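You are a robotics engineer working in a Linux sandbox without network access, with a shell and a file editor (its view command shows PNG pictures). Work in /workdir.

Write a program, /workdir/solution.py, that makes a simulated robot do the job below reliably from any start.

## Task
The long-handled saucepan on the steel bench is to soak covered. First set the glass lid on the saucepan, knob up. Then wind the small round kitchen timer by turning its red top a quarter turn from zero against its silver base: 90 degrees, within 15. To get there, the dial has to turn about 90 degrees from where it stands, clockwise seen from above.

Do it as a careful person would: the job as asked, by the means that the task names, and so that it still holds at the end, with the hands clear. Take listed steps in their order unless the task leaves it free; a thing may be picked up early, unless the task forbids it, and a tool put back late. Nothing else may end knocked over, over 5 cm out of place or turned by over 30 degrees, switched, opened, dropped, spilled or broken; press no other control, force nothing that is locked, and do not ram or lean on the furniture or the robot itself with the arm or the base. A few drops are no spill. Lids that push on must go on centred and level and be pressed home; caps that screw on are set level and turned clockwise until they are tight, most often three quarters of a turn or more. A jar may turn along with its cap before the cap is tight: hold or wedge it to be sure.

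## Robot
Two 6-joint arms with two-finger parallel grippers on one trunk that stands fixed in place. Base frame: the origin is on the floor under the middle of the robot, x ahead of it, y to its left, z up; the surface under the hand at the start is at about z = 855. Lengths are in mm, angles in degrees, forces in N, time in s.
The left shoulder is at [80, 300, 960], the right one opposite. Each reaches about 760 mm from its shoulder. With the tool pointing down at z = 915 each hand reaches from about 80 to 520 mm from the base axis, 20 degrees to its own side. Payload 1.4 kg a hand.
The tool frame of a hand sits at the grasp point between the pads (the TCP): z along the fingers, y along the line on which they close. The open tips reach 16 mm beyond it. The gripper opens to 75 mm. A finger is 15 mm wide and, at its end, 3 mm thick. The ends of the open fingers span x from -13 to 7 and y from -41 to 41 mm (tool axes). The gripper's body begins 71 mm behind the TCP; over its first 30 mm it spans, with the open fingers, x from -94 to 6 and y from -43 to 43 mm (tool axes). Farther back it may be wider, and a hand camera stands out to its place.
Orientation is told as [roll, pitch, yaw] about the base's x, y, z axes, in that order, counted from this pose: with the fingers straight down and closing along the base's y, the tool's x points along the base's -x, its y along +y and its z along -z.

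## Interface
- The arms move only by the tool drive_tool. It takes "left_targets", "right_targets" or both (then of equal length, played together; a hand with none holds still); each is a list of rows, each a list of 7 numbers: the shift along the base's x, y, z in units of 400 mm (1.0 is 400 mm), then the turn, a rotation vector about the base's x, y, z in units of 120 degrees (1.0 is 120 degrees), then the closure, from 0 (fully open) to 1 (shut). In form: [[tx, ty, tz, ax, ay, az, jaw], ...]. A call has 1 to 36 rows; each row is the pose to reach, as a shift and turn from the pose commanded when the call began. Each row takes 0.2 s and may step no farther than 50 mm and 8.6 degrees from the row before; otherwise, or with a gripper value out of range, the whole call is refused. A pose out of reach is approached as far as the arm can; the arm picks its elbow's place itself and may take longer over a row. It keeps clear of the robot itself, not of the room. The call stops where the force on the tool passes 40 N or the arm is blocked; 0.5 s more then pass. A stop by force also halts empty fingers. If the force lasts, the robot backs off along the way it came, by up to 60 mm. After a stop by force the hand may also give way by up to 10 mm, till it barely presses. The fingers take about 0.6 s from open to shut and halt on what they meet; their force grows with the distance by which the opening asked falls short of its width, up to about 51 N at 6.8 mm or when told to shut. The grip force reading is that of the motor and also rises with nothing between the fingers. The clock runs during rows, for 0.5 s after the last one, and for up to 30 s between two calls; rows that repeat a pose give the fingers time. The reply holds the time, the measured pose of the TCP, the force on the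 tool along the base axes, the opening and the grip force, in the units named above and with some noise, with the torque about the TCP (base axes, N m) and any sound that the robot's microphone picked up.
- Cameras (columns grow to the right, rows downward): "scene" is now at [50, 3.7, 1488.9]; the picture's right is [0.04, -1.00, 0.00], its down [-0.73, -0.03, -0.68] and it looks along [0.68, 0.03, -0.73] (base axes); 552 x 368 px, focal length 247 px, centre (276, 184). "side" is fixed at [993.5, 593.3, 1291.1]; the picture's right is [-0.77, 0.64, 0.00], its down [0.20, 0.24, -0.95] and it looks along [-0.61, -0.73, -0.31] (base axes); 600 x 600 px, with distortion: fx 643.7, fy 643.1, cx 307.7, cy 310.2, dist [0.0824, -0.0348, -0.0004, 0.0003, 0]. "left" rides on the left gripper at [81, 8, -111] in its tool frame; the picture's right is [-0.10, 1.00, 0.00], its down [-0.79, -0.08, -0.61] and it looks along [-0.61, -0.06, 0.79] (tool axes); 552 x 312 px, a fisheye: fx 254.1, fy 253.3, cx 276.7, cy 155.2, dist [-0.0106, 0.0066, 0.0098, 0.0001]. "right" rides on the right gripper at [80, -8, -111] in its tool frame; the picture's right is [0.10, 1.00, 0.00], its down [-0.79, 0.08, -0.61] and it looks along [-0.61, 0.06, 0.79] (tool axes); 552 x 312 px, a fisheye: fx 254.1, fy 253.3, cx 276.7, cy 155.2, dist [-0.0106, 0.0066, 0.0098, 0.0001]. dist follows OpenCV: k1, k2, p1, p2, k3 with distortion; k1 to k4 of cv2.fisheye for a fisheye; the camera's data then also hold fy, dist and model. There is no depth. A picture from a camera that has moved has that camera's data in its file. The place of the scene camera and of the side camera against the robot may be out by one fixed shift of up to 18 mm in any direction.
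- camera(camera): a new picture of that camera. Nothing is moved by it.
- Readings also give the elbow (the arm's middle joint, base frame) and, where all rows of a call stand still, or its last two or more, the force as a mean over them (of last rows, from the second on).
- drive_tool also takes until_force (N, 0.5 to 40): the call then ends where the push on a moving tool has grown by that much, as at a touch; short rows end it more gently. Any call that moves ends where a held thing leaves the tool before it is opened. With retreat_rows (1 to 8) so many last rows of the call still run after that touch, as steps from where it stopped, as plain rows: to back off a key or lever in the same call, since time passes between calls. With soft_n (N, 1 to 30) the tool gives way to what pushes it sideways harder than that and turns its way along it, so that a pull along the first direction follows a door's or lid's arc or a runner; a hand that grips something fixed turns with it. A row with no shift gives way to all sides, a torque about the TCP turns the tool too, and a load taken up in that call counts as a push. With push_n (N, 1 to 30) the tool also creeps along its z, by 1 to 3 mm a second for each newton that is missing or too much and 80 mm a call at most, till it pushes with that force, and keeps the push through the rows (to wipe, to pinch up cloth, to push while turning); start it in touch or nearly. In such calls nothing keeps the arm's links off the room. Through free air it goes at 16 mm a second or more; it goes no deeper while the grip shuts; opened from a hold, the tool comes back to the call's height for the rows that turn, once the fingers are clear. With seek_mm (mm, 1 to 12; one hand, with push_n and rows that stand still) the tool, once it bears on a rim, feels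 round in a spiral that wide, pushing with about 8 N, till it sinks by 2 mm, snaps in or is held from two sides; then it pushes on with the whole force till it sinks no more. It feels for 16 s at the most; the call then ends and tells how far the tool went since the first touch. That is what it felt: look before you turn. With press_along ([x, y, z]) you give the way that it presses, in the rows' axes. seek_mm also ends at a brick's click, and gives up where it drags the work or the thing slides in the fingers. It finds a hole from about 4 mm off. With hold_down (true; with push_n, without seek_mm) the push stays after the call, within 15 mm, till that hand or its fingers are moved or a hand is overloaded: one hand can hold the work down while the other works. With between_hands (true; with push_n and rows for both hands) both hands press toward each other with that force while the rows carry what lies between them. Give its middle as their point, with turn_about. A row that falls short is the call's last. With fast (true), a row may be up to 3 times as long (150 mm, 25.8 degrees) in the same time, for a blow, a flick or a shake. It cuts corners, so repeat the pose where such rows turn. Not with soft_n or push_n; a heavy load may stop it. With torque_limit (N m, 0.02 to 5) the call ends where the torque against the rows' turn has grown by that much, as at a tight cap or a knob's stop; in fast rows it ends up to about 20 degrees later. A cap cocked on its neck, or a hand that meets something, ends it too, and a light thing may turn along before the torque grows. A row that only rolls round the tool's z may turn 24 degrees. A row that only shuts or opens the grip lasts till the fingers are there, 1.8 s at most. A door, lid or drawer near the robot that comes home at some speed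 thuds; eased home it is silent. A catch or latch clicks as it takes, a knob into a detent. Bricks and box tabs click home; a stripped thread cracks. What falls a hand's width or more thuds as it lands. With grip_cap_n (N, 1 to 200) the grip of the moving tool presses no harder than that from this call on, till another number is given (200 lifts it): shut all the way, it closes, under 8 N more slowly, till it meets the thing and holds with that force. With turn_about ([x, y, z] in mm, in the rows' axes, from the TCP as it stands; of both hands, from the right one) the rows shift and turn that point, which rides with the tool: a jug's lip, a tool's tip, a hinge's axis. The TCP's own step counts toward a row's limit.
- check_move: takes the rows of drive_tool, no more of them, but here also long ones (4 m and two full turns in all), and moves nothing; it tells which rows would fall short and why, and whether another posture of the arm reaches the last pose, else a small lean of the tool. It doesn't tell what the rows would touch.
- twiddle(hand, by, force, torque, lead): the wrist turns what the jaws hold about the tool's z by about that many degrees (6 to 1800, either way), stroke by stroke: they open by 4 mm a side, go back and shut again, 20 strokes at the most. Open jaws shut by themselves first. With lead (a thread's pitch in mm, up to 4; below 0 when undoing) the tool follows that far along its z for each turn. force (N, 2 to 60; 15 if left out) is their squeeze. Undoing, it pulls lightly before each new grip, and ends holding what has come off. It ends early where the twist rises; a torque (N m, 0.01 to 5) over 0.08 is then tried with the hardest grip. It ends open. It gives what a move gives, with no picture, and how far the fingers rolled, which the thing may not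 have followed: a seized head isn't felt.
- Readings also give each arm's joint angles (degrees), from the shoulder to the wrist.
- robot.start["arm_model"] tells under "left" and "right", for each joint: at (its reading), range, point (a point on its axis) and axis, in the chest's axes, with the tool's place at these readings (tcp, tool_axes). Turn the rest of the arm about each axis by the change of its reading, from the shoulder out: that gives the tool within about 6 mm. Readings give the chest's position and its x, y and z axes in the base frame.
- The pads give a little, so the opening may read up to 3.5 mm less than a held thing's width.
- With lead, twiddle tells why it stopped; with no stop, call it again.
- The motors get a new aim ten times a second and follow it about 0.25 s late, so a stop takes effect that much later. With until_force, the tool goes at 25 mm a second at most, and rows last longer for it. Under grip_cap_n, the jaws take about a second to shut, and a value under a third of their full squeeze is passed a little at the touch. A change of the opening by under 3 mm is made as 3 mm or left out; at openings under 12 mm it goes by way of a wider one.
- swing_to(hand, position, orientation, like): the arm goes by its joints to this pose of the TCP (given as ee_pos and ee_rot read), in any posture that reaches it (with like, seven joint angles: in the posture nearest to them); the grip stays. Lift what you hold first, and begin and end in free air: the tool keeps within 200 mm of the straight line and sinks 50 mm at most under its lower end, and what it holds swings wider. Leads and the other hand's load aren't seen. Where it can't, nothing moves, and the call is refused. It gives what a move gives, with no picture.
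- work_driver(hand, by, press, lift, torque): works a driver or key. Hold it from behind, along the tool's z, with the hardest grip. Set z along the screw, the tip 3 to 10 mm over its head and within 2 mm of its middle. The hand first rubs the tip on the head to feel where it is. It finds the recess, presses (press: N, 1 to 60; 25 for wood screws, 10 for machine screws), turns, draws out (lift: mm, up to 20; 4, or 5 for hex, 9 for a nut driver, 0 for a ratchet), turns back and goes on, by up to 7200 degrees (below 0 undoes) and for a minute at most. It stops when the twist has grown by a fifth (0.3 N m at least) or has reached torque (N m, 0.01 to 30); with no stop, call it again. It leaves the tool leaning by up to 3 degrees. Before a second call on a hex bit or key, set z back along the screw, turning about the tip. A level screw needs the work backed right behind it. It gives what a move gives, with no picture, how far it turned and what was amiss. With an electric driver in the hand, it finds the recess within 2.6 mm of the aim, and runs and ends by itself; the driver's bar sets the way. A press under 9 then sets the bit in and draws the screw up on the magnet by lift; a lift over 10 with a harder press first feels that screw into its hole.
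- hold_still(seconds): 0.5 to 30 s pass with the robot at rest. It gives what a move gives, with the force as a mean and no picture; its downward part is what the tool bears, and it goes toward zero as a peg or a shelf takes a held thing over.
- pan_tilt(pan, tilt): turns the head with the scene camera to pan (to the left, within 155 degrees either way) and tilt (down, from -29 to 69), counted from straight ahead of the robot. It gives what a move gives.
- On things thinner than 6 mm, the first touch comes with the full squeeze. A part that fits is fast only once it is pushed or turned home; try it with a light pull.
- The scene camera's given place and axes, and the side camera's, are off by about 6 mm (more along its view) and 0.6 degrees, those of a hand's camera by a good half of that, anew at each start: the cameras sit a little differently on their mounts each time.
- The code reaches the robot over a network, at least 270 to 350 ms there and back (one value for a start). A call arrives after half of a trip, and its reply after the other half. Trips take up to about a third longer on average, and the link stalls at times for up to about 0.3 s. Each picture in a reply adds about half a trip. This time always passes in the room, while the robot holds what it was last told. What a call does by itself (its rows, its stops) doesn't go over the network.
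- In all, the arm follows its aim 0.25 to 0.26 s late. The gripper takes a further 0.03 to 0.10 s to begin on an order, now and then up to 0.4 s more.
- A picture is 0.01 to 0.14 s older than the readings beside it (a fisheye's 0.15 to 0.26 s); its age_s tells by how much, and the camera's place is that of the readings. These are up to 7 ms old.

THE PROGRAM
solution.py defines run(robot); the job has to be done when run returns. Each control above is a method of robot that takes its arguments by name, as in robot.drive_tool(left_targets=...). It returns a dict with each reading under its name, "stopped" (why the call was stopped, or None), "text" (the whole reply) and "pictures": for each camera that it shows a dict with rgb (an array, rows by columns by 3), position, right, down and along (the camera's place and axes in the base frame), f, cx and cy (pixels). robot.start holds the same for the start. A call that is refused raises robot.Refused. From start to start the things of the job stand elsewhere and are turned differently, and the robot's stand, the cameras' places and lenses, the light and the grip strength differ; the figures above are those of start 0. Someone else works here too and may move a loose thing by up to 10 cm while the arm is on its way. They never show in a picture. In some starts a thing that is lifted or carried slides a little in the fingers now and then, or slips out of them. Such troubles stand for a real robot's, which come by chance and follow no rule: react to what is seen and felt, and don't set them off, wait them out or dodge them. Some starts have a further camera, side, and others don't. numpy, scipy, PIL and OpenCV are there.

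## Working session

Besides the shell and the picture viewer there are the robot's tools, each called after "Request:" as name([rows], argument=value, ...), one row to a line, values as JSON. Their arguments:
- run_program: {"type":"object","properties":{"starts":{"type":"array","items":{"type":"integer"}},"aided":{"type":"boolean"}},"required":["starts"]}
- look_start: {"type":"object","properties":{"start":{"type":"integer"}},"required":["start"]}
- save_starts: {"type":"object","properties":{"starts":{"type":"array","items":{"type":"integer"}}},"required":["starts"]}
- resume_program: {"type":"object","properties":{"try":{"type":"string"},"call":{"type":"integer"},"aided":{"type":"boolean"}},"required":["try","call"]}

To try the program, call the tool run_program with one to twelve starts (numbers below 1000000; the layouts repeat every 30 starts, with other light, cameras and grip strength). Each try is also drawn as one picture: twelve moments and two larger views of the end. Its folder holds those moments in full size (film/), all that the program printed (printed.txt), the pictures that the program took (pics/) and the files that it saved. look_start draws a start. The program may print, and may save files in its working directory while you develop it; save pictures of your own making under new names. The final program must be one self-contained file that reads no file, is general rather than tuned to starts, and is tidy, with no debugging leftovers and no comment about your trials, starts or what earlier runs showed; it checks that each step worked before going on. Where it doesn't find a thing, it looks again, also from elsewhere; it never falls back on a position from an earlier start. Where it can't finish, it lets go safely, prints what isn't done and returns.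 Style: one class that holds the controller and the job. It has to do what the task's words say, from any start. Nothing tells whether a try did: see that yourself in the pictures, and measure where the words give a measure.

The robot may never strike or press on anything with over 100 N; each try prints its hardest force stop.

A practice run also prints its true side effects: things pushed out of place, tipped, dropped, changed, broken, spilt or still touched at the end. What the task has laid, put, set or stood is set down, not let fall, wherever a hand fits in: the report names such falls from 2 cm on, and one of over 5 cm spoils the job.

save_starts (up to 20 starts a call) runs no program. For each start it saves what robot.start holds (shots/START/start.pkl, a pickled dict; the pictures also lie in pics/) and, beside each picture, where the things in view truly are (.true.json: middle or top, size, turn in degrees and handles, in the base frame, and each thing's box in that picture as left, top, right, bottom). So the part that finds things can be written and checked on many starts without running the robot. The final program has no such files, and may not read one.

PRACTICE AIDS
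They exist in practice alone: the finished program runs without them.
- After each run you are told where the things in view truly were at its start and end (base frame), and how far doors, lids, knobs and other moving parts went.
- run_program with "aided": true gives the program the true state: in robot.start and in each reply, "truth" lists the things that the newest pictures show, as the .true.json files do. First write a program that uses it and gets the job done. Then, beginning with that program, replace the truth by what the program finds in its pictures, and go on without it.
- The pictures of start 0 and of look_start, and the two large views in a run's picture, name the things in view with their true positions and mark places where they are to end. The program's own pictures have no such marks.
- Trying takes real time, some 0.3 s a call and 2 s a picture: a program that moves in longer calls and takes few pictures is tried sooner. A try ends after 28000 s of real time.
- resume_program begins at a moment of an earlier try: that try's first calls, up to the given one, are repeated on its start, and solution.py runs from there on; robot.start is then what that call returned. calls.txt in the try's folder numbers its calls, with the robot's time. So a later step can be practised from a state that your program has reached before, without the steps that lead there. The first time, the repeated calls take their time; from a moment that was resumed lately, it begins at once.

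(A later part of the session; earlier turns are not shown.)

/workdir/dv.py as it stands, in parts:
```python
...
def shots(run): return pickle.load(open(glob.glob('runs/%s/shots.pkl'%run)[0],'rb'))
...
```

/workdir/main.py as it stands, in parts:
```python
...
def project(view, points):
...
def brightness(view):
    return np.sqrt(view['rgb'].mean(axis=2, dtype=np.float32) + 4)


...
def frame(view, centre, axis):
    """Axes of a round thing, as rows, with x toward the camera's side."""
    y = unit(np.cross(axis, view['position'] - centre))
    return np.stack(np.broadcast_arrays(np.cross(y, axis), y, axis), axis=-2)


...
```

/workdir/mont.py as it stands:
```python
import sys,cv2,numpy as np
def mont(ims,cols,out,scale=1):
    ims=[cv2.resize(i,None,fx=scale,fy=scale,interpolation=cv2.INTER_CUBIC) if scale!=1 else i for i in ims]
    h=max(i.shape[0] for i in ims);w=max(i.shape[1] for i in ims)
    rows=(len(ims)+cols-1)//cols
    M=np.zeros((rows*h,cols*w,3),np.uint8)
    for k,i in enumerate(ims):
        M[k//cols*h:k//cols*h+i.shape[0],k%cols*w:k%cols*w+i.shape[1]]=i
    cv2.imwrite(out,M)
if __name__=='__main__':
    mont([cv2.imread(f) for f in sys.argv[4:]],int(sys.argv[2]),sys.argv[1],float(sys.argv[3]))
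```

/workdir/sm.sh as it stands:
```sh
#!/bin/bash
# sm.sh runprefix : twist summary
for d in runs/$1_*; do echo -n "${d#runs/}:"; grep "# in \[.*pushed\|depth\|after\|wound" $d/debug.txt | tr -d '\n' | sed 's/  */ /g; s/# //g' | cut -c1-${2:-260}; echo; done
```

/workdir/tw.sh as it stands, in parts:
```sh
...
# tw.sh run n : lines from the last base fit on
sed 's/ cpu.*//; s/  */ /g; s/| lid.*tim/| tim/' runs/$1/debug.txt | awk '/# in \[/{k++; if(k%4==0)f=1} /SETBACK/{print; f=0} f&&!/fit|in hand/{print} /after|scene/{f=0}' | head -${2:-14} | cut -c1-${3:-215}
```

```bash
cd /workdir; ./sm.sh 023; grep -h -B2 SETBACK runs/023_*/debug.txt | sed 's/ cpu.*//; s/ F \[[^]]*\]//; s/  */ /g; s/| lid.*tim/| tim/' | grep -v '^--\|SETB' | cut -c1-150; cat > a3.py <<'E'
from dv import *
def band(view,timer):
    centre,top=timer;x,y,_=frame(view,centre,top);az=np.radians(np.arange(-55,56))[:,None]
    P=centre+30.7*(np.cos(az)*x+np.sin(az)*y)-np.arange(10,19.6,.5)[:,None,None]*top
    b=cv2.remap(brightness(view),project(view,P).astype(np.float32),None,cv2.INTER_CUBIC)
    return b-cv2.blur(b,(15,1))
L=[]
for run in sorted(glob.glob('runs/%s_*'%sys.argv[1])):
    S=shots(run[5:]);H=[v for v in S if v['cam']=='left' and v['fits'] and v['fits'][0]['thing']=='timer' and v['state']['left_width']<65]
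    i=[k for k,v in enumerate(H) if v['state']['right_width']<65]
    if not i: continue
    a,b=[band(v,v['fits'][0]['pose']) for v in (H[i[-1]-1],H[i[-1]])]
    c=cv2.matchTemplate(b,a[2:-2,5:60],cv2.TM_CCOEFF_NORMED).max(0);k=c.argmax();o=np.abs(np.arange(len(c))-k)>3
    print(run,'shift',k-5,'%.2f'%c[k],'second %.2f at %d'%(c[o].max(),np.where(o)[0][c[o].argmax()]-5))
    L.append(cv2.cvtColor(np.clip(128+np.vstack([a,b,0*a[:3]-9])*50,0,255).astype('uint8'),8))
mont(L,3,'v/a.png',3)
E
python a3.py 023
```

```text
023_start12: depth 18.7 in [6.7 1.9 0.8] pushed [0.4 0.3 1.3] wound 93.3 after [13.1, 27.8, 0.0, 58.2, 84.0, 66.3, -62.1]

023_start15: depth 10.7 in [6.9 1.4 3.8] pushed [0. 0.3 1.4] wound 93.1 after [10.7, 19.5, 0.0, 72.4, 76.9, 58.8, -63.4]

023_start21: depth 16.8 in [ 6.9 -0.4 1.6] pushed [0.6 0.1 1.2] wound 92.0 after [11.3, 25.9, 0.0, 63.0, 79.9, 63.9, -63.8]

023_start26: depth 16.3 in [7.9 2. 0.6] pushed [-0.1 0.4 0.3] wound 92.9 after [13.0, 15.9, 0.0, 77.0, 74.5, 64.0, -62.5]

023_start3: depth 12.0 in [ 9.1 -1.9 2.3] pushed [ 0.6 -0.3 1.4] wound 93.3 after [16.7, 7.1, 0.0, 86.9, 73.8, 68.0, -59.2]

023_start6: depth 17.9 in [9.4 0.1 1.4] pushed [0.5 0.1 1.6] wound 93.0 after [7.6, 18.0, 0.0, 76.4, 71.4, 54.4, -65.7]

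25 38.4 left [ 0. 0. 40.] [0. 0. 0.] 1.0 -> [480.1 1.1 935.2] [1.1, -30.8, 9.7] 61.0 | tim [478.0, -6.0, 902.0] 2 0.0 
26 40.5 left [-46.2 73.5 15.8] [-0.7 -1.4 3.6] 1.0 -> [436.7 69.6 951.8] [-0.3, -32.1, 14.0] 34.0 | tim [454.0, 24.0, 872.0] 0 0.0 stopped in row 6 (l
44 69.3 left [0. 0. 0.] [0. 0. 0.] 1.0 -> [454.4 31.1 906. ] [0.3, -32.7, 11.6] 61.0 | tim [454.0, 24.0, 872.0] 0 0.1 
45 71.8 left [ 0. 0. 40.] [0. 0. 0.] 1.0 -> [453.1 32.3 934.8] [1.3, -31.7, 11.2] 30.0 | tim [448.0, 29.0, 872.0] 0 0.1 stopped in row 4 (left hand): 
67 106.5 left [ 0. 0. 40.] [0. 0. 0.] 1.0 -> [445.3 40.3 928.6] [2.3, -31.4, 10.7] 61.0 | tim [442.0, 34.0, 895.0] 3 0.1 
68 108.7 left [-20. 62.6 22.4] [-1.5 -2. 4.7] 1.0 -> [431.2 96.8 959.7] [-1.6, -33.8, 17.3] 31.0 | tim [434.0, 58.0, 872.0] 0 0.1 stopped in row 5 (le
27 39.0 left [0. 0. 0.] [0. 0. 0.] 1.0 -> [454.4 226.5 911.5] [-0.4, -25.0, 34.2] 60.9 | tim [456.0, 228.0, 872.0] 0 -0.0 
28 41.2 left [ 0. 0. 40.] [0. 0. 0.] 1.0 -> [452.4 227.2 946.3] [0.4, -24.5, 33.9] 33.1 | tim [447.0, 235.0, 872.0] 0 0.0 stopped in row 4 (left hand)
runs/023_start12 shift 0 0.96 second 0.36 at 50
runs/023_start15 shift 2 0.89 second 0.30 at 50
runs/023_start21 shift 0 0.96 second 0.25 at 50
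runs/023_start26 shift -1 0.95 second 0.22 at 42
runs/023_start3 shift 0 0.97 second 0.37 at 49
runs/023_start6 shift -1 0.88 second 0.22 at 42
```

```bash
cd /workdir; wc main.py dev.py; cat main.py
```

```text
  714  4227 33320 main.py
   41   276  2366 dev.py
  755  4503 35686 total
"""Cover the saucepan with its glass lid, then wind the kitchen timer a quarter turn.

Lengths are in mm and angles in degrees. The things are all round, so a pose is a pair (centre, axis),
and each is found by fitting its outline to the edges of a picture.
"""
import cv2
import numpy as np
from scipy.spatial.transform import Rotation

UP = np.array([0., 0., 1.])
OTHER = {'left': 'right', 'right': 'left'}
SIDE = {'left': 1, 'right': -1}

BENCH = 855
PAN_RIM = 93      # rim over the bench
LID_RING = 11     # ring of the lid over the bench that it lies on
SEAT = 5          # ring of the seated lid over the rim
KNOB = 41         # grip on the knob over the ring
DIAL = 56         # grip on the dial over the timer's underside
TIP_DEPTH = 16.5  # fingertips under that grip; the base begins at 22
WINDING = 94      # a quarter turn and what the timer runs down while it is put back

# An outline is a list of (part, polarity, weight). A part is an arc (radius, height, first and last azimuth
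# from the camera's side) or a profile [(radius, height), ...]. Polarity tells which side is the brighter one.
KNOB_PROFILE = [(11, 19.3), (9.5, 29), (19.7, 36.5), (19.7, 43), (14, 45.5), (0, 46.5)]
RING = [((81, 1.3, 0, 70), 0.3, 1), ((80.7, 1.7, 90, 160), 0, 0.5), ((78.7, -2.3, 70, 160), 0.7, 0.8),
        ((89.3, -1.8, 45, 110), 0.1, 1), ((87.7, -5.3, 0, 55), -0.4, 0.7), ((78, -11.5, 110, 165), -0.6, 0.6),
        ((11, 19.3, 0, 80), 0.6, 2)]
OUTLINES = {
    'saucepan': [((87.7, 0, 0, 35), 0.3, 1), ((87.7, -0.5, 35, 135), 0.5, 1), ((88.4, 0, 135, 180), -0.5, 1),
                 ((82.5, -6.4, 80, 180), 0.6, 1), ((81.3, -63, 120, 180), -0.7, 1),
                 ([(84.7, -72), (84.7, -15)], -0.4, 0.7)],
    'lid': RING + [(KNOB_PROFILE, 0.6, 2.5)],
    'held lid': RING + [(KNOB_PROFILE[:2], 0.6, 2.5)],
    'knob': RING[-1:] + [(KNOB_PROFILE, 0.6, 2.5)],
    'timer': [([(31, -8), (29.5, -1.5), (27.5, 2.7), (22.3, 5.5), (0, 7)], 0.8, 1), ((30, -8, 0, 75), 0.8, 1.3),
              ((30.7, -21, 0, 70), -0.6, 1), ((29.3, -53.5, 0, 60), 0, 0.4), ([(30.5, -52), (31, -22)], 0, 0.4)],
    'timer base': [((28, 0, 90, 180), 0.2, 1), ((28, 0, 0, 70), 0, 0.5), ([(31, -48), (31, -4)], 0.1, 1),
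                   ((31, -33, 0, 55), -1, 1.2), ((31, -35.3, 0, 55), 1, 0.7), ((30.7, -49.3, 0, 55), -0.8, 0.5)],
}
LEAST_SCORE = {'saucepan': 0.42, 'lid': 0.36, 'held lid': 0.3, 'knob': 0.4, 'timer': 0.42, 'timer base': 0.35}
FINGERTIP = np.array([6.5, 0., 16.])
FINGER = np.array([(-37, 37.5, -30), (-9.5, 37.5, 12), (6.5, 37.5, 16), (6.5, 40.4, 16), (6.5, 45, -10), (6.5, 51, -25)])


def unit(v):
    return v / (np.linalg.norm(v, axis=-1, keepdims=True) + 1e-12)


def length(v):
    return np.linalg.norm(v)


def level(v):
    return np.array([v[0], v[1], 0.])


def angle(a, b):
    return np.degrees(np.arccos(np.clip(a @ b, -1, 1)))


def turn(axis, degrees):
    return Rotation.from_rotvec(np.radians(degrees) * np.asarray(axis, float)).as_matrix()


def bearing(degrees):
    return turn(UP, degrees)[:, 0]


def rotvec(matrix):
    return Rotation.from_matrix(matrix).as_rotvec(degrees=True)


def between(a, b):
    return turn(unit(np.cross(a, b)), angle(a, b))


def tool(heading, lean, roll=0):
    """Axes of a tool that leans from straight down toward a heading."""
    yaw = np.degrees(np.arctan2(heading[1], heading[0]))
    return turn(UP, yaw) @ turn([0, 1, 0], -lean) @ np.diag([-1., 1., -1.]) @ turn(UP, roll)


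def project(view, points):
    q = (points - view['position']) @ np.array([view['right'], view['down'], view['along']]).T
    radius = np.hypot(q[..., 0], q[..., 1]) + 1e-9
    if view.get('model') == 'fisheye':
        theta = np.arctan2(radius, q[..., 2])
        scale = theta * np.polyval([*view['dist'][::-1], 1], theta ** 2) / radius
    else:
        scale = 1 / np.maximum(q[..., 2], 1)
    return q[..., :2] * scale[..., None] * [view['f'], view.get('fy', view['f'])] + [view['cx'], view['cy']]


def brightness(view):
    return np.sqrt(view['rgb'].mean(axis=2, dtype=np.float32) + 4)


def paleness(view):
    """A grey picture in which red is dark."""
    root = np.sqrt(view['rgb'].astype(np.float32) + 4)
    return root[..., 1] - 0.6 * root[..., 0]


def edges(image):
    """Thin edges at twice the size, with their direction once signed and once unsigned."""
    image = cv2.GaussianBlur(cv2.resize(image, None, fx=2, fy=2, interpolation=cv2.INTER_CUBIC), (0, 0), 1.5)
    gy, gx = np.gradient(image)
    size = np.hypot(gx, gy) + 1e-9
    c, s = gx / size, gy / size
    v, u = np.indices(size.shape, dtype=np.float32)
    ahead, behind = (cv2.remap(size, u + k * c, v + k * s, cv2.INTER_LINEAR) for k in (1, -1))
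    weight = (size >= ahead) * (size > behind) * size ** 2 / (size ** 2 + (2 * np.median(size)) ** 2)
    return weight[..., None] * np.dstack([c, s, c * c - s * s, 2 * c * s])


def support(view, field, points, sides, polarity):
    """How well the edges of a picture bear out each point of an outline."""
    pixels = project(view, points)
    c, s = np.moveaxis(unit(project(view, points + sides) - pixels), -1, 0)
    found = cv2.remap(field, (2 * pixels + 0.5).astype(np.float32), None, cv2.INTER_LINEAR)
    unsigned = found[..., 2] * (c * c - s * s) + found[..., 3] * 2 * c * s
    signed = found[..., 0] * c + found[..., 1] * s
    return unsigned * (1 - abs(polarity)) + signed * polarity


def trace(outline, eye):
    """Points, sides, polarities and weights of an outline about the z axis, seen from (x, 0, z)."""
    pieces = []
    for part, polarity, weight in outline:
        if np.ndim(part) == 1:
            r, z, first, last = part
            spans = [((r, z, np.radians(first)), (r, z, np.radians(last)))]
        else:
            spans, corner = [], np.pi
            for (r, z), (r1, z1) in zip(part, part[1:]):
                grazing = (r - (r - r1) * (eye[2] - z) / (z1 - z)) / eye[0]
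                azimuth = np.arccos(np.clip(grazing, -1, 1))
                if azimuth > corner:
                    spans.append(((r, z, corner), (r, z, azimuth)))
                if abs(grazing) < 1:
                    spans.append(((r, z, azimuth), (r1, z1, azimuth)))
                corner = azimuth
        for a, b in spans:
            size = length([b[0] - a[0], b[1] - a[1], a[0] * (b[2] - a[2])])
            r, z, azimuth = np.linspace(a, b, 2 + int(size / (2 + a[0] / 18))).T
            line = np.c_[r * np.cos(azimuth), r * np.sin(azimuth), z]
            points = (line[1:] + line[:-1]) / 2
            sides = unit(np.cross(np.diff(line, axis=0), eye - points))
            pieces.append(np.c_[points, sides, np.tile([polarity, weight * size / len(points)], (len(points), 1))])
    half = np.vstack(pieces)
    both = np.vstack([half, half * [1, -1, 1, 1, -1, 1, 1, 1]])
    return both[:, :3], both[:, 3:6], both[:, 6], both[:, 7] / both[:, 7].sum()


def frame(view, centre, axis):
    """Axes of a round thing, as rows, with x toward the camera's side."""
    y = unit(np.cross(axis, view['position'] - centre))
    return np.stack(np.broadcast_arrays(np.cross(y, axis), y, axis), axis=-2)


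def search(rate, field, spread, blurs, count):
    """The best rated offset and its score, by breeding trials on ever sharper edges."""
    rng = np.random.default_rng(0)
    trials = rng.normal(size=(count, len(spread)))
    for blur in blurs:
        soft = cv2.GaussianBlur(field, (0, 0), 2 * blur) * (5 * blur)
        for _ in range(3):
            batches = np.array_split(trials, 1 + len(trials) // 2000)
            scores = np.hstack([rate(soft, batch * spread) for batch in batches]) - 0.004 * (trials ** 2).sum(axis=1)
            best = trials[np.argsort(-scores)[:40]]
            a, b, c = best[rng.integers(len(best), size=(3, 500))]
            step = rng.choice([0, 0.6], size=(len(a), 1), p=[0.3, 0.7])
            jitter = 0.4 * blur * rng.normal(size=a.shape) / np.maximum(spread, 4)
            trials = np.vstack([best, a + step * (b - c) + jitter])
    return best[0] * spread, scores.max()


def fit(view, thing, guess, spread, tilt):
    """The pose of a thing near a guess that may be off by about spread and tilt, and the score of the fit."""
    centre, axis = guess
    axes = frame(view, centre, axis)
    points, sides, polarity, weight = trace(OUTLINES[thing], axes @ (view['position'] - centre))

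    def tip(offsets):
        return Rotation.from_rotvec(offsets[..., 3:] @ axes[:2], degrees=True).apply(axis)

    def rate(soft, offsets):
        centres = centre + offsets[:, :3]
        frames = frame(view, centres, tip(offsets))
        return support(view, soft, points @ frames + centres[:, None], sides @ frames, polarity) @ weight

    field = edges(paleness(view) if thing == 'timer' else brightness(view))
    blurs = (4, 2.5, 1.5, 1, 0.8) if view.get('model') == 'fisheye' else (2.5, 1.5, 1, 0.8)
    count = 3000 if np.max(spread) < 20 else 12000
    offset, score = search(rate, field, np.r_[np.ones(3) * spread, tilt, tilt], blurs, count)
    return (centre + offset[:3], tip(offset)), score


def mount_error(view, tcp, axes):
    """How far a hand camera sits from its stated place (tool axes), told by its view of the open fingers."""
    line = np.array([np.interp(np.linspace(0, 5, 41), range(6), column) for column in FINGER.T]).T
    points, sides = [], []
    for mirror in (1, -1):
        edge = tcp + line * [1, mirror, 1] @ axes.T
        points.append((edge[1:] + edge[:-1]) / 2)
        sides.append(mirror * unit(np.cross(view['position'] - edge[1:], np.diff(edge, axis=0))))
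    points, sides = np.vstack(points), np.vstack(sides)

    def rate(soft, shifts):
        return support(view, soft, points + shifts[:, None] @ axes.T, sides, 0.5).mean(axis=1)

    return search(rate, edges(brightness(view)), np.full(3, 4.), (3, 2, 2, 1.5, 1, 1, 0.8, 0.8), 800)


def handle_direction(view, pan):
    """The level direction from the pan's centre in which a bright, narrow strip runs."""
    image = cv2.GaussianBlur(brightness(view), (0, 0), 0.7)
    yaw = np.radians(np.arange(0, 360, 2))
    ways = np.c_[np.cos(yaw), np.sin(yaw), 0 * yaw][:, None]
    spokes = pan + ways * np.arange(120, 240, 8)[:, None] - 6 * UP

    def beside(*offsets):
        pixels = [project(view, spokes + offset * np.cross(UP, ways)).astype(np.float32) for offset in offsets]
        return np.max([cv2.remap(image, p, None, cv2.INTER_LINEAR) for p in pixels], axis=0)

    return ways[np.argmax(np.median(beside(-4, 0, 4) - beside(-20, 20), axis=1)), 0]


class Job:
    """Controller and job. A step that finds something amiss raises RuntimeError and is begun anew."""

    def __init__(self, robot):
        self.robot = robot
        self.state = dict(robot.start)
        self.jaw = {hand: 0. for hand in OTHER}
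        self.mount = {hand: np.zeros(3) for hand in OTHER}
        self.load = {hand: None for hand in OTHER}
        self.pan = self.handle = None
        self.lid_origin = None
        self.timer_home = self.timer_lean = self.timer_axis = None
        self.wound = 0.

    def note(self, *a): pass  #dev

    # Readings and reach

    def call(self, control, **arguments):
        try:
            reply = getattr(self.robot, control)(**arguments)
        except self.robot.Refused as refusal:
            raise RuntimeError('%s was refused: %s' % (control, refusal))
        self.state.update(reply)
        return reply

    def position(self, hand):
        return np.array(self.state[hand + '_ee_pos'], float)

    def axes(self, hand):
        reading = Rotation.from_euler('xyz', self.state[hand + '_ee_rot'], degrees=True)
        return reading.as_matrix() @ np.diag([-1., 1., -1.])

    def held(self, hand):
        """The part that is still between the fingers of a hand, if any."""
        return self.load[hand] if self.state[hand + '_width'] > 25 else None

    def radial(self, hand, point):
        return level(point - [60, 300 * SIDE[hand], 0])

    def heading(self, hand, point):
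        return unit(self.radial(hand, point))

    def distance(self, hand, point):
        return length(self.radial(hand, point))

    def reach(self, lean, z):
        """How far out the tool gets at this lean and height."""
        s, c = np.sin(np.radians(lean)), np.cos(np.radians(lean))
        return 20 + np.sqrt(max(510 ** 2 - (z + 240 * c + 43 * s - 960) ** 2, 0)) + 240 * s - 43 * c

    def lean_for(self, hand, point, least, most, spare=10):
        need = self.distance(hand, point) + spare
        return next((lean for lean in np.arange(least, most) if self.reach(lean, point[2]) >= need), most)

    # Moving

    def move(self, hand, shift=(0, 0, 0), spin=(0, 0, 0), pace=30, **options):
        """Shift and turn a hand; returns whether the arm could reach that far."""
        shift, spin = np.array(shift, float), np.array(spin, float)
        count = int(np.clip(np.ceil(max(length(shift) / pace, length(spin) / 7)), 1, 35))
        shares = np.minimum(np.arange(1, count + 2) / count, 1)
        rows = [[*(shift * share / 400), *(spin * share / 120), self.jaw[hand]] for share in shares]
        reply = self.call('drive_tool', **{hand + '_targets': rows}, **options)
        for holder, part in self.load.items():
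            if part and (not self.held(holder) or holder + ' hand): the held thing left' in str(reply['stopped'])):
                self.load[holder] = None
                raise RuntimeError('the %s slipped out of the %s hand' % (part, holder))
        if reply['stopped']:
            raise RuntimeError(reply['stopped'])
        return 'out of reach' not in reply['text']

    def go(self, hand, position, axes=None, within=np.inf, pace=30):
        """Move by what the readings lack, again if need be, since the soft arm rests off its command."""
        for _ in range(4):
            spin = np.zeros(3) if axes is None else rotvec(axes @ self.axes(hand).T)
            reached = self.move(hand, position - self.position(hand), spin, pace)
            if length(position - self.position(hand)) < within:
                break
        return reached

    def grip(self, hand, part, width, force):
        self.jaw[hand] = 1.
        self.move(hand, grip_cap_n=force)
        if abs(self.state[hand + '_width'] - width) > 4.5:
            raise RuntimeError('the %s is not between the fingers' % part)
        self.load[hand] = part

    def release(self, hand):
        self.jaw[hand], self.load[hand] = 0., None
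        self.move(hand)

    def park(self, hand):
        here, spot = self.position(hand), np.array([350., 380. * SIDE[hand], BENCH + 190])
        if here[2] < BENCH + 130:
            self.go(hand, level(here - 50 * self.axes(hand)[:, 2]) + (BENCH + 150) * UP)
        if length(here - spot) > 30:
            self.go(hand, spot, tool(self.heading(hand, spot), 25))

    def lift(self, hand, rise):
        """Raise a load that the arm sags under, keeping its place and lean."""
        start, axes = self.position(hand), self.axes(hand)
< truncated lines 336-413 >
...IAL)
            if score > 0.6:
                return centre
        raise RuntimeError('the timer was not found')

    # The lid

    def face_pan(self, eye):
        out = self.heading(eye, self.pan)
        spot = self.pan - 160 * out + 130 * UP
        if length(spot - self.position(eye)) > 40:
            self.go(eye, spot, tool(out, self.lean_for(eye, spot, 40, 60)), within=10)

    def watch_pan(self, eye):
        """The rim as the free hand's camera sees it; it is known to be level, which rights that view."""
        for _ in range(3):
            self.face_pan(eye)
            view = self.look(eye)
            rim = self.locate(view, 'saucepan', (self.pan, UP), [35, 35, 15], 4)
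            expected, self.pan = self.pan, view['position'] + between(rim[1], UP) @ (rim[0] - view['position'])
            self.pan[2] = BENCH + PAN_RIM
            if length(self.pan - expected) < 40:
                return rim
        raise RuntimeError('the saucepan does not stay in one place')

    def over_rim(self, view, rim, thing, guess, spread):
        """The pose of the lid against the rim's centre, in level axes."""
        upright = between(rim[1], UP)
        centre, axis = self.locate(view, thing, (rim[0] + guess[0] @ upright, guess[1] @ upright), spread, 4)
        return upright @ (centre - rim[0]), upright @ axis

    def pick_lid(self, hand, lid):
        """Take the lid by its knob; returns the tool's axes in which it would hang level."""
        normal = lid[1]
        knob = lid[0] + KNOB * normal
        out = self.heading(hand, knob)
        lean = 61
        if lid[0][2] > BENCH + PAN_RIM / 2:
            lean = self.lean_for(hand, self.pan + (SEAT + KNOB + 40) * UP, 54, 76) + 4
            lean = max(lean - np.degrees(np.arcsin(normal @ out)), self.lean_for(hand, knob, 45, 76))
        spot = knob - 95 * out + 55 * UP
        self.go(hand, spot, tool(out, self.lean_for(hand, spot, 42, 70)))
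        stages = ('lid', 25, 4, 50, 45, 18, 6), ('knob', 8, 3, 20, 0, 0, 4), ('knob', 4, 2, 12, 0, 0, 3)
        for part, spread, tilt, most, back, above, within in stages:
            lid = self.locate(self.look(hand), part, lid, spread, tilt)
            expected, knob = knob, lid[0] + KNOB * lid[1]
            if length(knob - expected) > most:
                raise RuntimeError('the lid has moved')
            out = self.heading(hand, knob)
            self.go(hand, knob - back * out + above * UP, tool(out, lean), within, pace=20)
        self.grip(hand, 'knob', 40, 200)
        self.lid_origin = self.position(hand), self.axes(hand)
        return between(normal, UP) @ self.axes(hand)

    def free_lid(self, hand):
        """Draw the lid out from under the pan's handle before it rises."""
        spot, axes = self.lid_origin
        aside = np.cross(UP, self.handle)
        aside *= -np.sign(aside @ self.heading(hand, spot))
        offset = spot - self.pan
        pull = max(135 - offset @ aside, 0) * (offset @ self.handle > 0) * aside
        self.lift(hand, 10)
        self.move(hand, pull + 5 * UP)
        self.lid_origin = spot + pull, axes
        self.go(hand, level(self.position(hand)) + (self.pan[2] + 100) * UP)

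    def hover_lid(self, hand, flat, rim):
        """Steer the lid over the rim by the other hand's camera, with its far edge low if the arm reaches."""
        out = self.heading(hand, self.pan)
        flat = between(unit(level(flat[:, 2])), out) @ flat
        flat_lean = angle(flat[:, 2], -UP)
        over = self.pan + (SEAT + KNOB + 30) * UP
        lean = self.lean_for(hand, over, flat_lean - 4, flat_lean + 8, spare=0)
        pitch = lean - flat_lean
        short = max(5, self.distance(hand, self.pan) - self.reach(lean, over[2]))
        pitched = turn(np.cross(UP, out), -pitch)
        self.note('lay', hand, 'flat', flat_lean, 'pitch', pitch, 'short', short)  #dev
        self.go(hand, over + 15 * UP - (short + 10) * out, pitched @ flat)
        hang, spread, reached = -KNOB * pitched[:, 2] - self.pan, 16, True
        for look in range(5):
            view, here = self.look(OTHER[hand]), self.position(hand)
            rim = self.locate(view, 'saucepan', rim, [12, 12, 3], 1)
            offset, normal = self.over_rim(view, rim, 'held lid', (here + hang, pitched[:, 2]), spread)
            hang, spread = offset - here, 10
            if not reached:
                short = max(short, 2 - offset @ out)
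            miss, fix = level(-short * out - offset), between(normal, pitched[:, 2])
            spot = here + miss + KNOB * (fix @ normal - normal) + (SEAT - offset[2]) * UP
            axes = fix @ self.axes(hand)
            self.note('hover', offset, normal, miss, rotvec(fix), reached)  #dev
            if look and length(miss) < 3 and length(rotvec(fix)) < 2.5:
                break
            reached = self.go(hand, spot + (36 - 3 * look) * UP, axes)
        return spot, axes, pitch, rim

    def lay_lid(self, hand, flat, rim):
        """Lower the lid till the rim bears it, tucking a low far edge in; returns where it then lies."""
        eye, out = OTHER[hand], self.heading(hand, self.pan)
        spot, axes, pitch, rim = self.hover_lid(hand, flat, rim)
        lag = 0
        for _ in range(26):
            before = self.position(hand)
            if before[2] > spot[2] + 14 + 1.5 * max(pitch, 0):
                self.move(hand, 0.7 * level(spot - before) - 6 * UP, rotvec(axes @ self.axes(hand).T) / 2, pace=4)
                continue
            self.move(hand, 2.5 * out * (lag > 3 and pitch < 0) - 6 * UP, pace=4)
            lag += 6 + min(self.position(hand)[2] - before[2], 3)
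            self.note('down', lag, self.position(hand) - spot)  #dev
            if lag > (38 if pitch < 3 else 22):
                break
        else:
            raise RuntimeError('the lid does not come to rest on the rim')
        self.release(hand)
        self.move(hand, 45 * UP - 90 * out)
        return self.over_rim(self.look(eye), rim, 'lid', (6 * UP, UP), [12, 12, 4])

    def cover_pan(self):
        lid = self.find_pan_and_lid()
        for _ in range(4):
            hand = min(('right', 'left'), key=lambda arm: self.distance(arm, lid[0]))
            self.face_pan(OTHER[hand])
            flat = self.pick_lid(hand, lid)
            if lid[0][2] > BENCH + PAN_RIM / 2:
                self.lift(hand, 35)
                rim = self.watch_pan(OTHER[hand])
            else:
                rim = self.watch_pan(OTHER[hand])
                self.free_lid(hand)
            offset, axis = self.lay_lid(hand, flat, rim)
            self.note('LAID', offset, angle(axis, UP))  #dev
            if angle(axis, UP) < 1.7 and offset[2] < 5.7:
                return
            lid = self.pan + offset, axis
        raise RuntimeError('the lid does not sit level')

    def return_lid(self, hand):
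        spot, axes = self.lid_origin
        self.go(hand, level(spot) + max(self.position(hand)[2], spot[2] + 18) * UP, axes)
        self.set_down(hand, spot, axes, give=20)

    def confirm_lid(self):
        if self.find_pan_and_lid()[0][2] < BENCH + PAN_RIM / 2:
            self.cover_pan()

    # The timer

    def take_dial(self, timer, axes):
        """Close in on the dial, and grip it with the fingertips just short of the base."""
        for spread, tilt, most, above, within in ((25, 4, 50, 32, 4), (8, 3, 20, 9, 3), (5, 2, 12, 0, 2)):
            expected, timer = timer[0], self.locate(self.look('left'), 'timer', timer, spread, tilt)
            centre, top = timer
            if length(centre - expected) > most:
                raise RuntimeError('the timer has moved')
            out = np.cross(axes[:, 1], top)
            tips = centre + (above - TIP_DEPTH) * top - (1 + above / 3) * out
            self.go('left', tips - axes @ FINGERTIP, axes, within, pace=15)
        self.grip('left', 'dial', 61, 40)
        self.timer_axis = self.axes('left').T @ top
        return timer

    def see_held_timer(self):
        guess = self.position('left'), self.axes('left') @ self.timer_axis
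        centre, top = self.locate(self.look('left'), 'timer', guess, 6, 5)
        self.timer_axis = self.axes('left').T @ top
        self.note('in hand', self.axes('left').T @ (centre - self.position('left')), self.timer_axis)  #dev
        return centre, top

    def dial_axes(self, place):
        """The left hand's heading swings evenly about its arm's line, so the base ends facing as it did."""
        return tool(turn(UP, 45 - self.wound) @ self.heading('left', place), self.timer_lean)

    def pick_timer(self, dial):
        home = self.timer_home[0] if self.timer_home else dial
        self.timer_lean = max(self.lean_for('left', place + 50 * UP, 25, 50, spare=45) for place in (dial, home))
        axes = self.dial_axes(dial)
        self.go('left', dial + 85 * UP - 40 * unit(level(axes[:, 2])) - 30 * self.heading('left', dial), axes)
        timer = self.take_dial((dial, UP), axes)
        self.timer_home = self.timer_home or timer
        self.move('left', 40 * UP, pace=15)

    def carry_timer(self, goal):
        """Take the timer round the pan, upright and low over the bench."""
        a, b = level(self.position('left') - self.pan), level(goal - self.pan)
        middle = self.pan + unit(unit(a) + unit(b)) * (length(a) + length(b)) / 2
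        for place in (middle, goal):
            self.go('left', level(place) + (BENCH + DIAL + 40) * UP, self.dial_axes(place), pace=20)

    def raise_timer(self):
        """Hold the timer in front of the pan, just high enough for the right hand to fit in beside it."""
        spot = np.array([min(self.pan[0] - 205, 445), 175, BENCH + DIAL + 112])
        self.carry_timer(spot)
        self.go('left', spot, tool(bearing(15), self.timer_lean), within=8, pace=15)
        centre, top = self.see_held_timer()
        depth = (centre - self.position('left') - self.axes('left') @ FINGERTIP) @ top
        self.note('depth', depth)  #dev
        if not 9 < depth < 21:
            raise RuntimeError('the left hand has no clean grip on the dial')
        return centre, top

    def take_base(self, timer):
        """Grip the base from the right, with level fingers."""
        base, out, before = (timer[0] - DIAL * timer[1], -timer[1]), bearing(90), self.position('left')
        self.go('right', base[0] - 120 * out + 25 * UP, tool(out, 88))
        for spread, tilt, gap, within in ((18, 7, 60, 4), (6, 2, 28, 2.5), (4, 1, 1, 2.5)):
            base = self.locate(self.look('right'), 'timer base', base, spread, tilt)
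            tipped = between(UP, -base[1])
            self.note('in', self.axes('right').T @ (base[0] - self.position('right')))  #dev
            self.go('right', base[0] + tipped @ (8 * UP - gap * out), tipped @ tool(out, 92), within, pace=15)
        self.note('in', self.axes('right').T @ (fit(self.look('right'), 'timer base', base, 4, 1)[0][0] - self.position('right')), 'pushed', self.position('left') - before)  #dev
        if length(self.position('left') - before) > 8:
            raise RuntimeError('the right hand pushes the timer away')
        self.grip('right', 'base', 61, 40)

    def twist(self):
        """Turn the dial clockwise, counting the turn of the left hand against the right one."""
        first = {hand: self.axes(hand) for hand in OTHER}
        already = self.wound
        for _ in range(3):
            try:
                self.move('left', spin=(self.wound - WINDING) * UP)
            finally:
                yaw = {hand: rotvec(self.axes(hand) @ first[hand].T)[2] for hand in OTHER}
                self.wound = already + yaw['right'] - yaw['left']
            self.note('wound', self.wound)  #dev
            if abs(self.wound - WINDING) < 2.5:
                break
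        self.see_held_timer()  #dev
        self.note('after', self.state['left_joint angles'])  #dev

    def leave_base(self):
        """Hand the timer back to the left hand, which grips the dial anew if it has lost it."""
        if not self.held('left'):
            dial, axes = self.position('right') + (DIAL - 8) * UP, tool(bearing(-60), self.timer_lean)
            self.release('left')
            self.go('left', dial - 40 * axes[:, 2], axes)
            self.take_dial((dial, UP), axes)
        self.release('right')
        self.move('right', -90 * self.axes('right')[:, 2])
        self.park('right')

    def return_timer(self):
        """Stand the timer where it was first taken from, however it now sits in the fingers."""
        home, upright = self.timer_home
        self.carry_timer(home)
        centre, top = self.see_held_timer()
        spot = home + self.position('left') - centre
        self.set_down('left', spot, between(top, upright) @ self.axes('left'), give=3.5)

    def wind_timer(self):
        self.pick_timer(self.find_timer())
        if abs(self.wound - WINDING) > 8:
            self.take_base(self.raise_timer())
            self.twist()
            self.leave_base()
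        self.return_timer()
        self.locate(self.look('left'), 'timer', self.timer_home, 12, 3)
        if abs(self.wound - WINDING) > 8:
            raise RuntimeError('the dial has turned by %.0f degrees' % self.wound)

    # The job

    def clear(self, hand):
        """Put down whatever a hand holds and bring it out of the way."""
        if self.held(hand) == 'knob':
            self.return_lid(hand)
        elif self.held(hand) == 'base':
            self.leave_base()
        elif self.held(hand) == 'dial':
            self.return_timer()
        elif self.jaw[hand]:
            self.release(hand)
        if self.axes(hand)[2, 2] > -0.2 and self.held(OTHER[hand]):
            self.move(hand, -60 * self.axes(hand)[:, 2])
        self.park(hand)

    def succeeds(self, tries, step, *arguments):
        for _ in range(tries):
            try:
                step(*arguments)
                return True
            except RuntimeError as trouble:
                print('Setback:', trouble)
                self.note('SETBACK', trouble)  #dev
            finally:
                if step != self.clear:
                    for hand in ('right', 'left'):
                        self.succeeds(3, self.clear, hand)
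        return False

    def run(self):
        for hand in OTHER:
            self.calibrate(hand)
        for hand in OTHER:
            self.succeeds(3, self.clear, hand)
        if not self.succeeds(12, self.cover_pan):
            print('Not done: the lid is not seated on the saucepan, and the timer is not wound.')
        elif not self.succeeds(12, self.wind_timer):
            print('Not done: the lid is on, but the timer is not wound and back in its place.')
        elif not self.succeeds(2, self.confirm_lid):
            print('Not done: the timer is wound, but the lid can no longer be seen on the saucepan.')
        else:
            print('Done: the lid is on and the timer is wound.')


def run(robot):
    Job(robot).run()
```

```bash
cd /workdir; cat dev.py; cat a3.py; cat lg.sh sm.sh; ls; ls runs
```

```text
import pickle, time, traceback
np.set_printoptions(precision=1, suppress=True, linewidth=200)
_fit = fit
class Dev(Job):
    def __init__(s, robot):
        s.truth = {}; s.shots = []; s.f = open('debug.txt', 'w'); s.n = 0
        s.take(robot.start); super().__init__(robot)
        global fit
        def fit(view, thing, guess, spread, tilt):
            t = time.process_time(); pose, score = _fit(view, thing, guess, spread, tilt)
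            view['fits'].append(dict(thing=thing, guess=guess, spread=spread, tilt=tilt, pose=pose, score=score))
            s.note('fit', view['cam'], view['k'], thing, 'score %.2f' % score, pose[0], 'off', pose[0] - guess[0], 'tip', angle(pose[1], guess[1]), 'cpu', time.process_time() - t)
            return pose, score
    def take(s, o):
        for t in o.get('truth') or []: s.truth[t['name']] = t
    def note(s, *a):
        print('   #', *[np.round(x, 1) if isinstance(x, float) else (x.round(2) if isinstance(x, np.ndarray) else x) for x in a], file=s.f, flush=True)
    def call(s, name, **k):
        s.n += 1
        o = super().call(name, **k); s.take(o)
        if name == 'drive_tool':
            h = 'left' if 'left_targets' in k else 'right'; r = np.array(k[h + '_targets'][-1]); T = s.truth; tr = ''
            try:
                l, t, p = T['saucepan lid'], T['kitchen timer'], T['saucepan']; a = np.radians(p['yaw'])
                tr = '| lid %s %s pan %s tim %s %s %s' % (l['centre'], l['tilt'], np.array(p['centre'][:2]) - 83 * np.array([np.cos(a), np.sin(a)]), t['centre'], t['tilt'], T['dial']['now'])
            except KeyError: pass
            print(s.n, s.state['t'], h, r[:3] * 400, r[3:6] * 120, r[6], '->', s.position(h), s.state[h + '_ee_rot'], s.state[h + '_width'], 'F', s.state[h + '_wrist_force'], tr, o['stopped'] or '', file=s.f, flush=True)
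        for key in o:
            if 'sound' in key or 'heard' in key: s.note('SOUND', key, o[key])
        return o
    def look(s, cam):
        v = super().look(cam); v.update(cam=cam, k=len(s.shots), n=s.n, fits=[], truth=dict(s.truth), state={k: x for k, x in s.state.items() if k not in ('pictures', 'truth', 'arm_model')})
        s.shots.append(v); return v

def run(robot):
    j = Dev(robot)
    try: j.run()
    except Exception: print(traceback.format_exc()[-900:])
    finally: pickle.dump(j.shots, open('shots.pkl', 'wb'))
from dv import *
def band(view,timer):
    centre,top=timer;x,y,_=frame(view,centre,top);az=np.radians(np.arange(-55,56))[:,None]
    P=centre+30.7*(np.cos(az)*x+np.sin(az)*y)-np.arange(10,19.6,.5)[:,None,None]*top
    b=cv2.remap(brightness(view),project(view,P).astype(np.float32),None,cv2.INTER_CUBIC)
    return b-cv2.blur(b,(15,1))
L=[]
for run in sorted(glob.glob('runs/%s_*'%sys.argv[1])):
    S=shots(run[5:]);H=[v for v in S if v['cam']=='left' and v['fits'] and v['fits'][0]['thing']=='timer' and v['state']['left_width']<65]
    i=[k for k,v in enumerate(H) if v['state']['right_width']<65]
    if not i: continue
    a,b=[band(v,v['fits'][0]['pose']) for v in (H[i[-1]-1],H[i[-1]])]
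    c=cv2.matchTemplate(b,a[2:-2,5:60],cv2.TM_CCOEFF_NORMED).max(0);k=c.argmax();o=np.abs(np.arange(len(c))-k)>3
    print(run,'shift',k-5,'%.2f'%c[k],'second %.2f at %d'%(c[o].max(),np.where(o)[0][c[o].argmax()]-5))
    L.append(cv2.cvtColor(np.clip(128+np.vstack([a,b,0*a[:3]-9])*50,0,255).astype('uint8'),8))
mont(L,3,'v/a.png',3)
#!/bin/bash
# lg.sh run [from-regex] [n] : compact log
sed 's/ F \[[^]]*\]//; s/ cpu.*//; s/  */ /g' runs/$1/debug.txt | awk -v p="${2:-.}" '$0~p{f=1} f' | head -${3:-60} | cut -c1-${4:-200}
#!/bin/bash
# sm.sh runprefix : twist summary
for d in runs/$1_*; do echo -n "${d#runs/}:"; grep "# in \[.*pushed\|depth\|after\|wound" $d/debug.txt | tr -d '\n' | sed 's/  */ /g; s/# //g' | cut -c1-${2:-260}; echo; done
a1.py
a2.py
a3.py
aid.py
dev.py
ds.py
dv.py
ex1.py
ex2.py
ex3.py
exbase.py
exp.py
f1.py
f2.py
f3.py
g1.py
g2.py
geo.py
h1.py
h2.py
h3.py
h4.py
hough.py
hv.py
ident.py
job.py
k2.py
k3.py
kin.py
l1.py
l2.py
lg.sh
main.py
main_v17.py
main_v18.py
mont.py
p1.py
p2.py
pics
refine.py
runs
s1.py
s2.py
shapes.py
shots
sm.sh
solution.py
start0
t1.py
t2.py
t3.py
t5.py
t6.py
t7.py
t8.py
tab.py
tw.sh
v
vis.py
x1.py
x2.py
x3.py
003_start0
004_start0
005_start16
006_start1
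006_start13
006_start19
006_start28
006_start4
006_start5
007_start16
008_start0
009_start0
010_start0
011_start16
012_start16
013_start0
013_start1
013_start2
013_start3
013_start4
013_start5
014_start11
014_start12
014_start14
014_start15
014_start17
014_start20
014_start25
014_start26
014_start6
014_start9
015_start0
015_start11
015_start26
016_start11
017_start11
017_start14
017_start15
017_start20
017_start3
017_start6
018_start1
018_start12
018_start14
018_start15
018_start29
018_start8
019_start11
019_start16
019_start29
019_start6
020_start12
020_start8
021_start12
021_start29
021_start6
021_start8
022_start12
022_start29
022_start6
022_start8
023_start12
023_start15
023_start21
023_start26
023_start3
023_start6
```

```bash
cd /workdir; sed -n 332,418p main.py; cat dv.py
```

```text
        self.move(hand, 35 * UP + 6 * self.heading(hand, start), -3 * axes[:, 1], pace=15)
        for _ in range(8):
            if self.position(hand)[2] - start[2] > rise:
                return
            drift = level(start - self.position(hand))
            self.move(hand, 12 * UP + drift / 2, rotvec(axes @ self.axes(hand).T) / 2)
        raise RuntimeError('the load does not come up')

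    def set_down(self, hand, spot, axes, give):
        """Lower the load onto a spot till the hand falls behind its command by give, and let go."""
        self.go(hand, spot + 18 * UP, axes)
        lag = 0
        for _ in range(20):
            before = self.position(hand)
            self.move(hand, level(spot - before) / 2 * (lag < 3) - 5 * UP, pace=3)
            lag += 5 + self.position(hand)[2] - before[2]
            if lag > give + 25 or (lag > give and before[2] < spot[2] + 8):
                break
        self.release(hand)
        self.move(hand, 70 * UP - 30 * unit(level(axes[:, 2])) - 25 * self.heading(hand, spot))

    # Seeing

    def look(self, camera):
        if camera in OTHER:
            self.call('hold_still', seconds=0.5)
        view = dict(self.call('camera', camera=camera)['pictures'][camera])
        if camera in OTHER:
            view['position'] = view['position'] - self.axes(camera) @ self.mount[camera]
        return view

    def calibrate(self, hand):
        """Correct the place of a hand's camera, if its fingers show clearly."""
        error, score = mount_error(self.look(hand), self.position(hand), self.axes(hand))
        self.note('mount', hand, error, score)  #dev
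        if score > 0.5:
            self.mount[hand] = self.mount[hand] + error

    def locate(self, view, thing, guess, spread, tilt):
        pose, score = fit(view, thing, guess, spread, tilt)
        if score < LEAST_SCORE[thing]:
            raise RuntimeError('the %s is not where it was expected' % thing)
        return pose

    def views(self):
        """Pictures of the bench from one viewpoint after another."""
        for pan in (0, 25, -25):
            self.call('pan_tilt', pan=pan, tilt=45)
            yield self.look('scene')
        for hand in OTHER:
            self.go(hand, np.array([380., 150. * SIDE[hand], BENCH + 330]), tool([1, -0.2 * SIDE[hand]], 5))
            view = self.look(hand)
            self.park(hand)
            yield view

    def scan(self, view, thing, height):
        """The best fit of a thing that stands upright anywhere within reach."""
        rough = 3 if view.get('model') == 'fisheye' else 0.3
        (centre, _), score = fit(view, thing, (np.array([540., 0., BENCH + height]), UP), [130, 200, 6], rough)
        return centre, score

    def find_pan_and_lid(self):
        for view in self.views():
            pan, score = self.scan(view, 'saucepan', PAN_RIM)
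            if score < 0.47:
                continue
            self.pan, self.handle = pan, handle_direction(view, pan)
            centre, score = self.scan(view, 'lid', LID_RING)
            if score > 0.42:
                return centre, UP
            lid, score = fit(view, 'lid', (pan + SEAT * UP, UP), [15, 15, 4], 5)
            if score > 0.42:
                return lid
        raise RuntimeError('the saucepan and its lid were not both found')

    def find_timer(self):
        for view in self.views():
            centre, score = self.scan(view, 'timer', DIAL)
            if score > 0.6:
                return centre
        raise RuntimeError('the timer was not found')

    # The lid

    def face_pan(self, eye):
        out = self.heading(eye, self.pan)
        spot = self.pan - 160 * out + 130 * UP
import pickle,glob,sys,numpy as np,cv2
import main as M
from main import *
from mont import mont
np.set_printoptions(precision=1,suppress=True,linewidth=200)
def shots(run): return pickle.load(open(glob.glob('runs/%s/shots.pkl'%run)[0],'rb'))
def pose(v,h):
    s=v['state'];return np.array(s[h+'_ee_pos']),Rotation.from_euler('xyz',s[h+'_ee_rot'],degrees=True).as_matrix()@np.diag([-1.,1,-1])
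def draw(v,items=None,S=2,box=None,fingers=False,label=''):
    im=cv2.resize(np.ascontiguousarray((255*(v['rgb'][...,::-1]/255.)**.75).astype('uint8')),None,fx=S,fy=S,interpolation=cv2.INTER_CUBIC)
    cols=[(0,255,0),(255,255,0),(0,255,255),(255,0,255)];U=[]
    if items is None: items=[(f['thing'],f['pose']) for f in v['fits']]
    def dots(uv,c):
        for u in (uv+.5)*S-.5:
            if np.all(np.abs(u)<1e4): cv2.circle(im,(int(round(u[0])),int(round(u[1]))),1,c,-1)
    for k,(th,(c,a)) in enumerate(items):
        ax=frame(v,c,a);uv=project(v,trace(OUTLINES[th],ax@(v['position']-c))[0]@ax+c);U.append(uv);dots(uv,cols[k%4])
    if fingers:
        p,R=pose(v,v['cam']);line=np.array([np.interp(np.linspace(0,5,41),range(6),c) for c in FINGER.T]).T
        for m in(1,-1): dots(project(v,p+(line+[0,v['state'][v['cam']+'_width']/2-37.5,0])*[1,m,1]@R.T),(255,0,255))
        dots(project(v,p[None]),(255,255,255))
    if box and U:
        U=np.vstack(U);m=(U.min(0)+U.max(0))/2*S;w,h=int(box[0]*S),int(box[1]*S)
        x=int(np.clip(m[0]-w/2,0,im.shape[1]-w));y=int(np.clip(m[1]-h/2,0,im.shape[0]-h));im=im[y:y+h,x:x+w]
    if v.get('model')=='fisheye': im=im[::-1,::-1]
    im=im.copy();cv2.putText(im,'%s %s k%d %s'%(label,v['cam'],v['k'],' '.join('%.2f'%f['score'] for f in v['fits'])),(5,14),0,.5,(0,255,255),1)
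    return im
if __name__=='__main__':
    S=shots(sys.argv[1]);mont([draw(S[int(k)],S=1.5) for k in sys.argv[2:]],2,'v/a.png')
```

```bash
cd /workdir; grep -h SOUND runs/023*/debug.txt runs/018*/debug.txt | sort | uniq -c | sort -rn | head; grep -ih "sound\|heard\|tick" runs/023_start6/calls.txt | head -5; ls runs/023_start6; grep -n "SETBACK" runs/018_*/debug.txt | cut -c1-200
```

```text
calls.txt
debug.txt
film
film.png
pics
printed.txt
shots.pkl
solution.py
runs/018_start1/debug.txt:12:   # SETBACK the lid has moved
runs/018_start15/debug.txt:73:   # SETBACK the dial slipped out of the left hand
runs/018_start29/debug.txt:12:   # SETBACK the lid has moved
runs/018_start29/debug.txt:92:   # SETBACK the dial slipped out of the left hand
runs/018_start8/debug.txt:12:   # SETBACK the lid has moved
runs/018_start8/debug.txt:32:   # SETBACK the knob slipped out of the right hand
runs/018_start8/debug.txt:57:   # SETBACK the held lid is not where it was expected
runs/018_start8/debug.txt:65:   # SETBACK the knob slipped out of the right hand
runs/018_start8/debug.txt:146:   # SETBACK the dial slipped out of the left hand
runs/018_start8/debug.txt:158:   # SETBACK the timer was not found
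runs/018_start8/debug.txt:168:   # SETBACK the timer was not found
runs/018_start8/debug.txt:178:   # SETBACK the timer was not found
runs/018_start8/debug.txt:188:   # SETBACK the timer was not found
runs/018_start8/debug.txt:198:   # SETBACK the timer was not found
runs/018_start8/debug.txt:208:   # SETBACK the timer was not found
runs/018_start8/debug.txt:218:   # SETBACK the timer was not found
runs/018_start8/debug.txt:228:   # SETBACK the timer was not found
runs/018_start8/debug.txt:238:   # SETBACK the timer was not found
runs/018_start8/debug.txt:248:   # SETBACK the timer was not found
runs/018_start8/debug.txt:258:   # SETBACK the timer was not found
```

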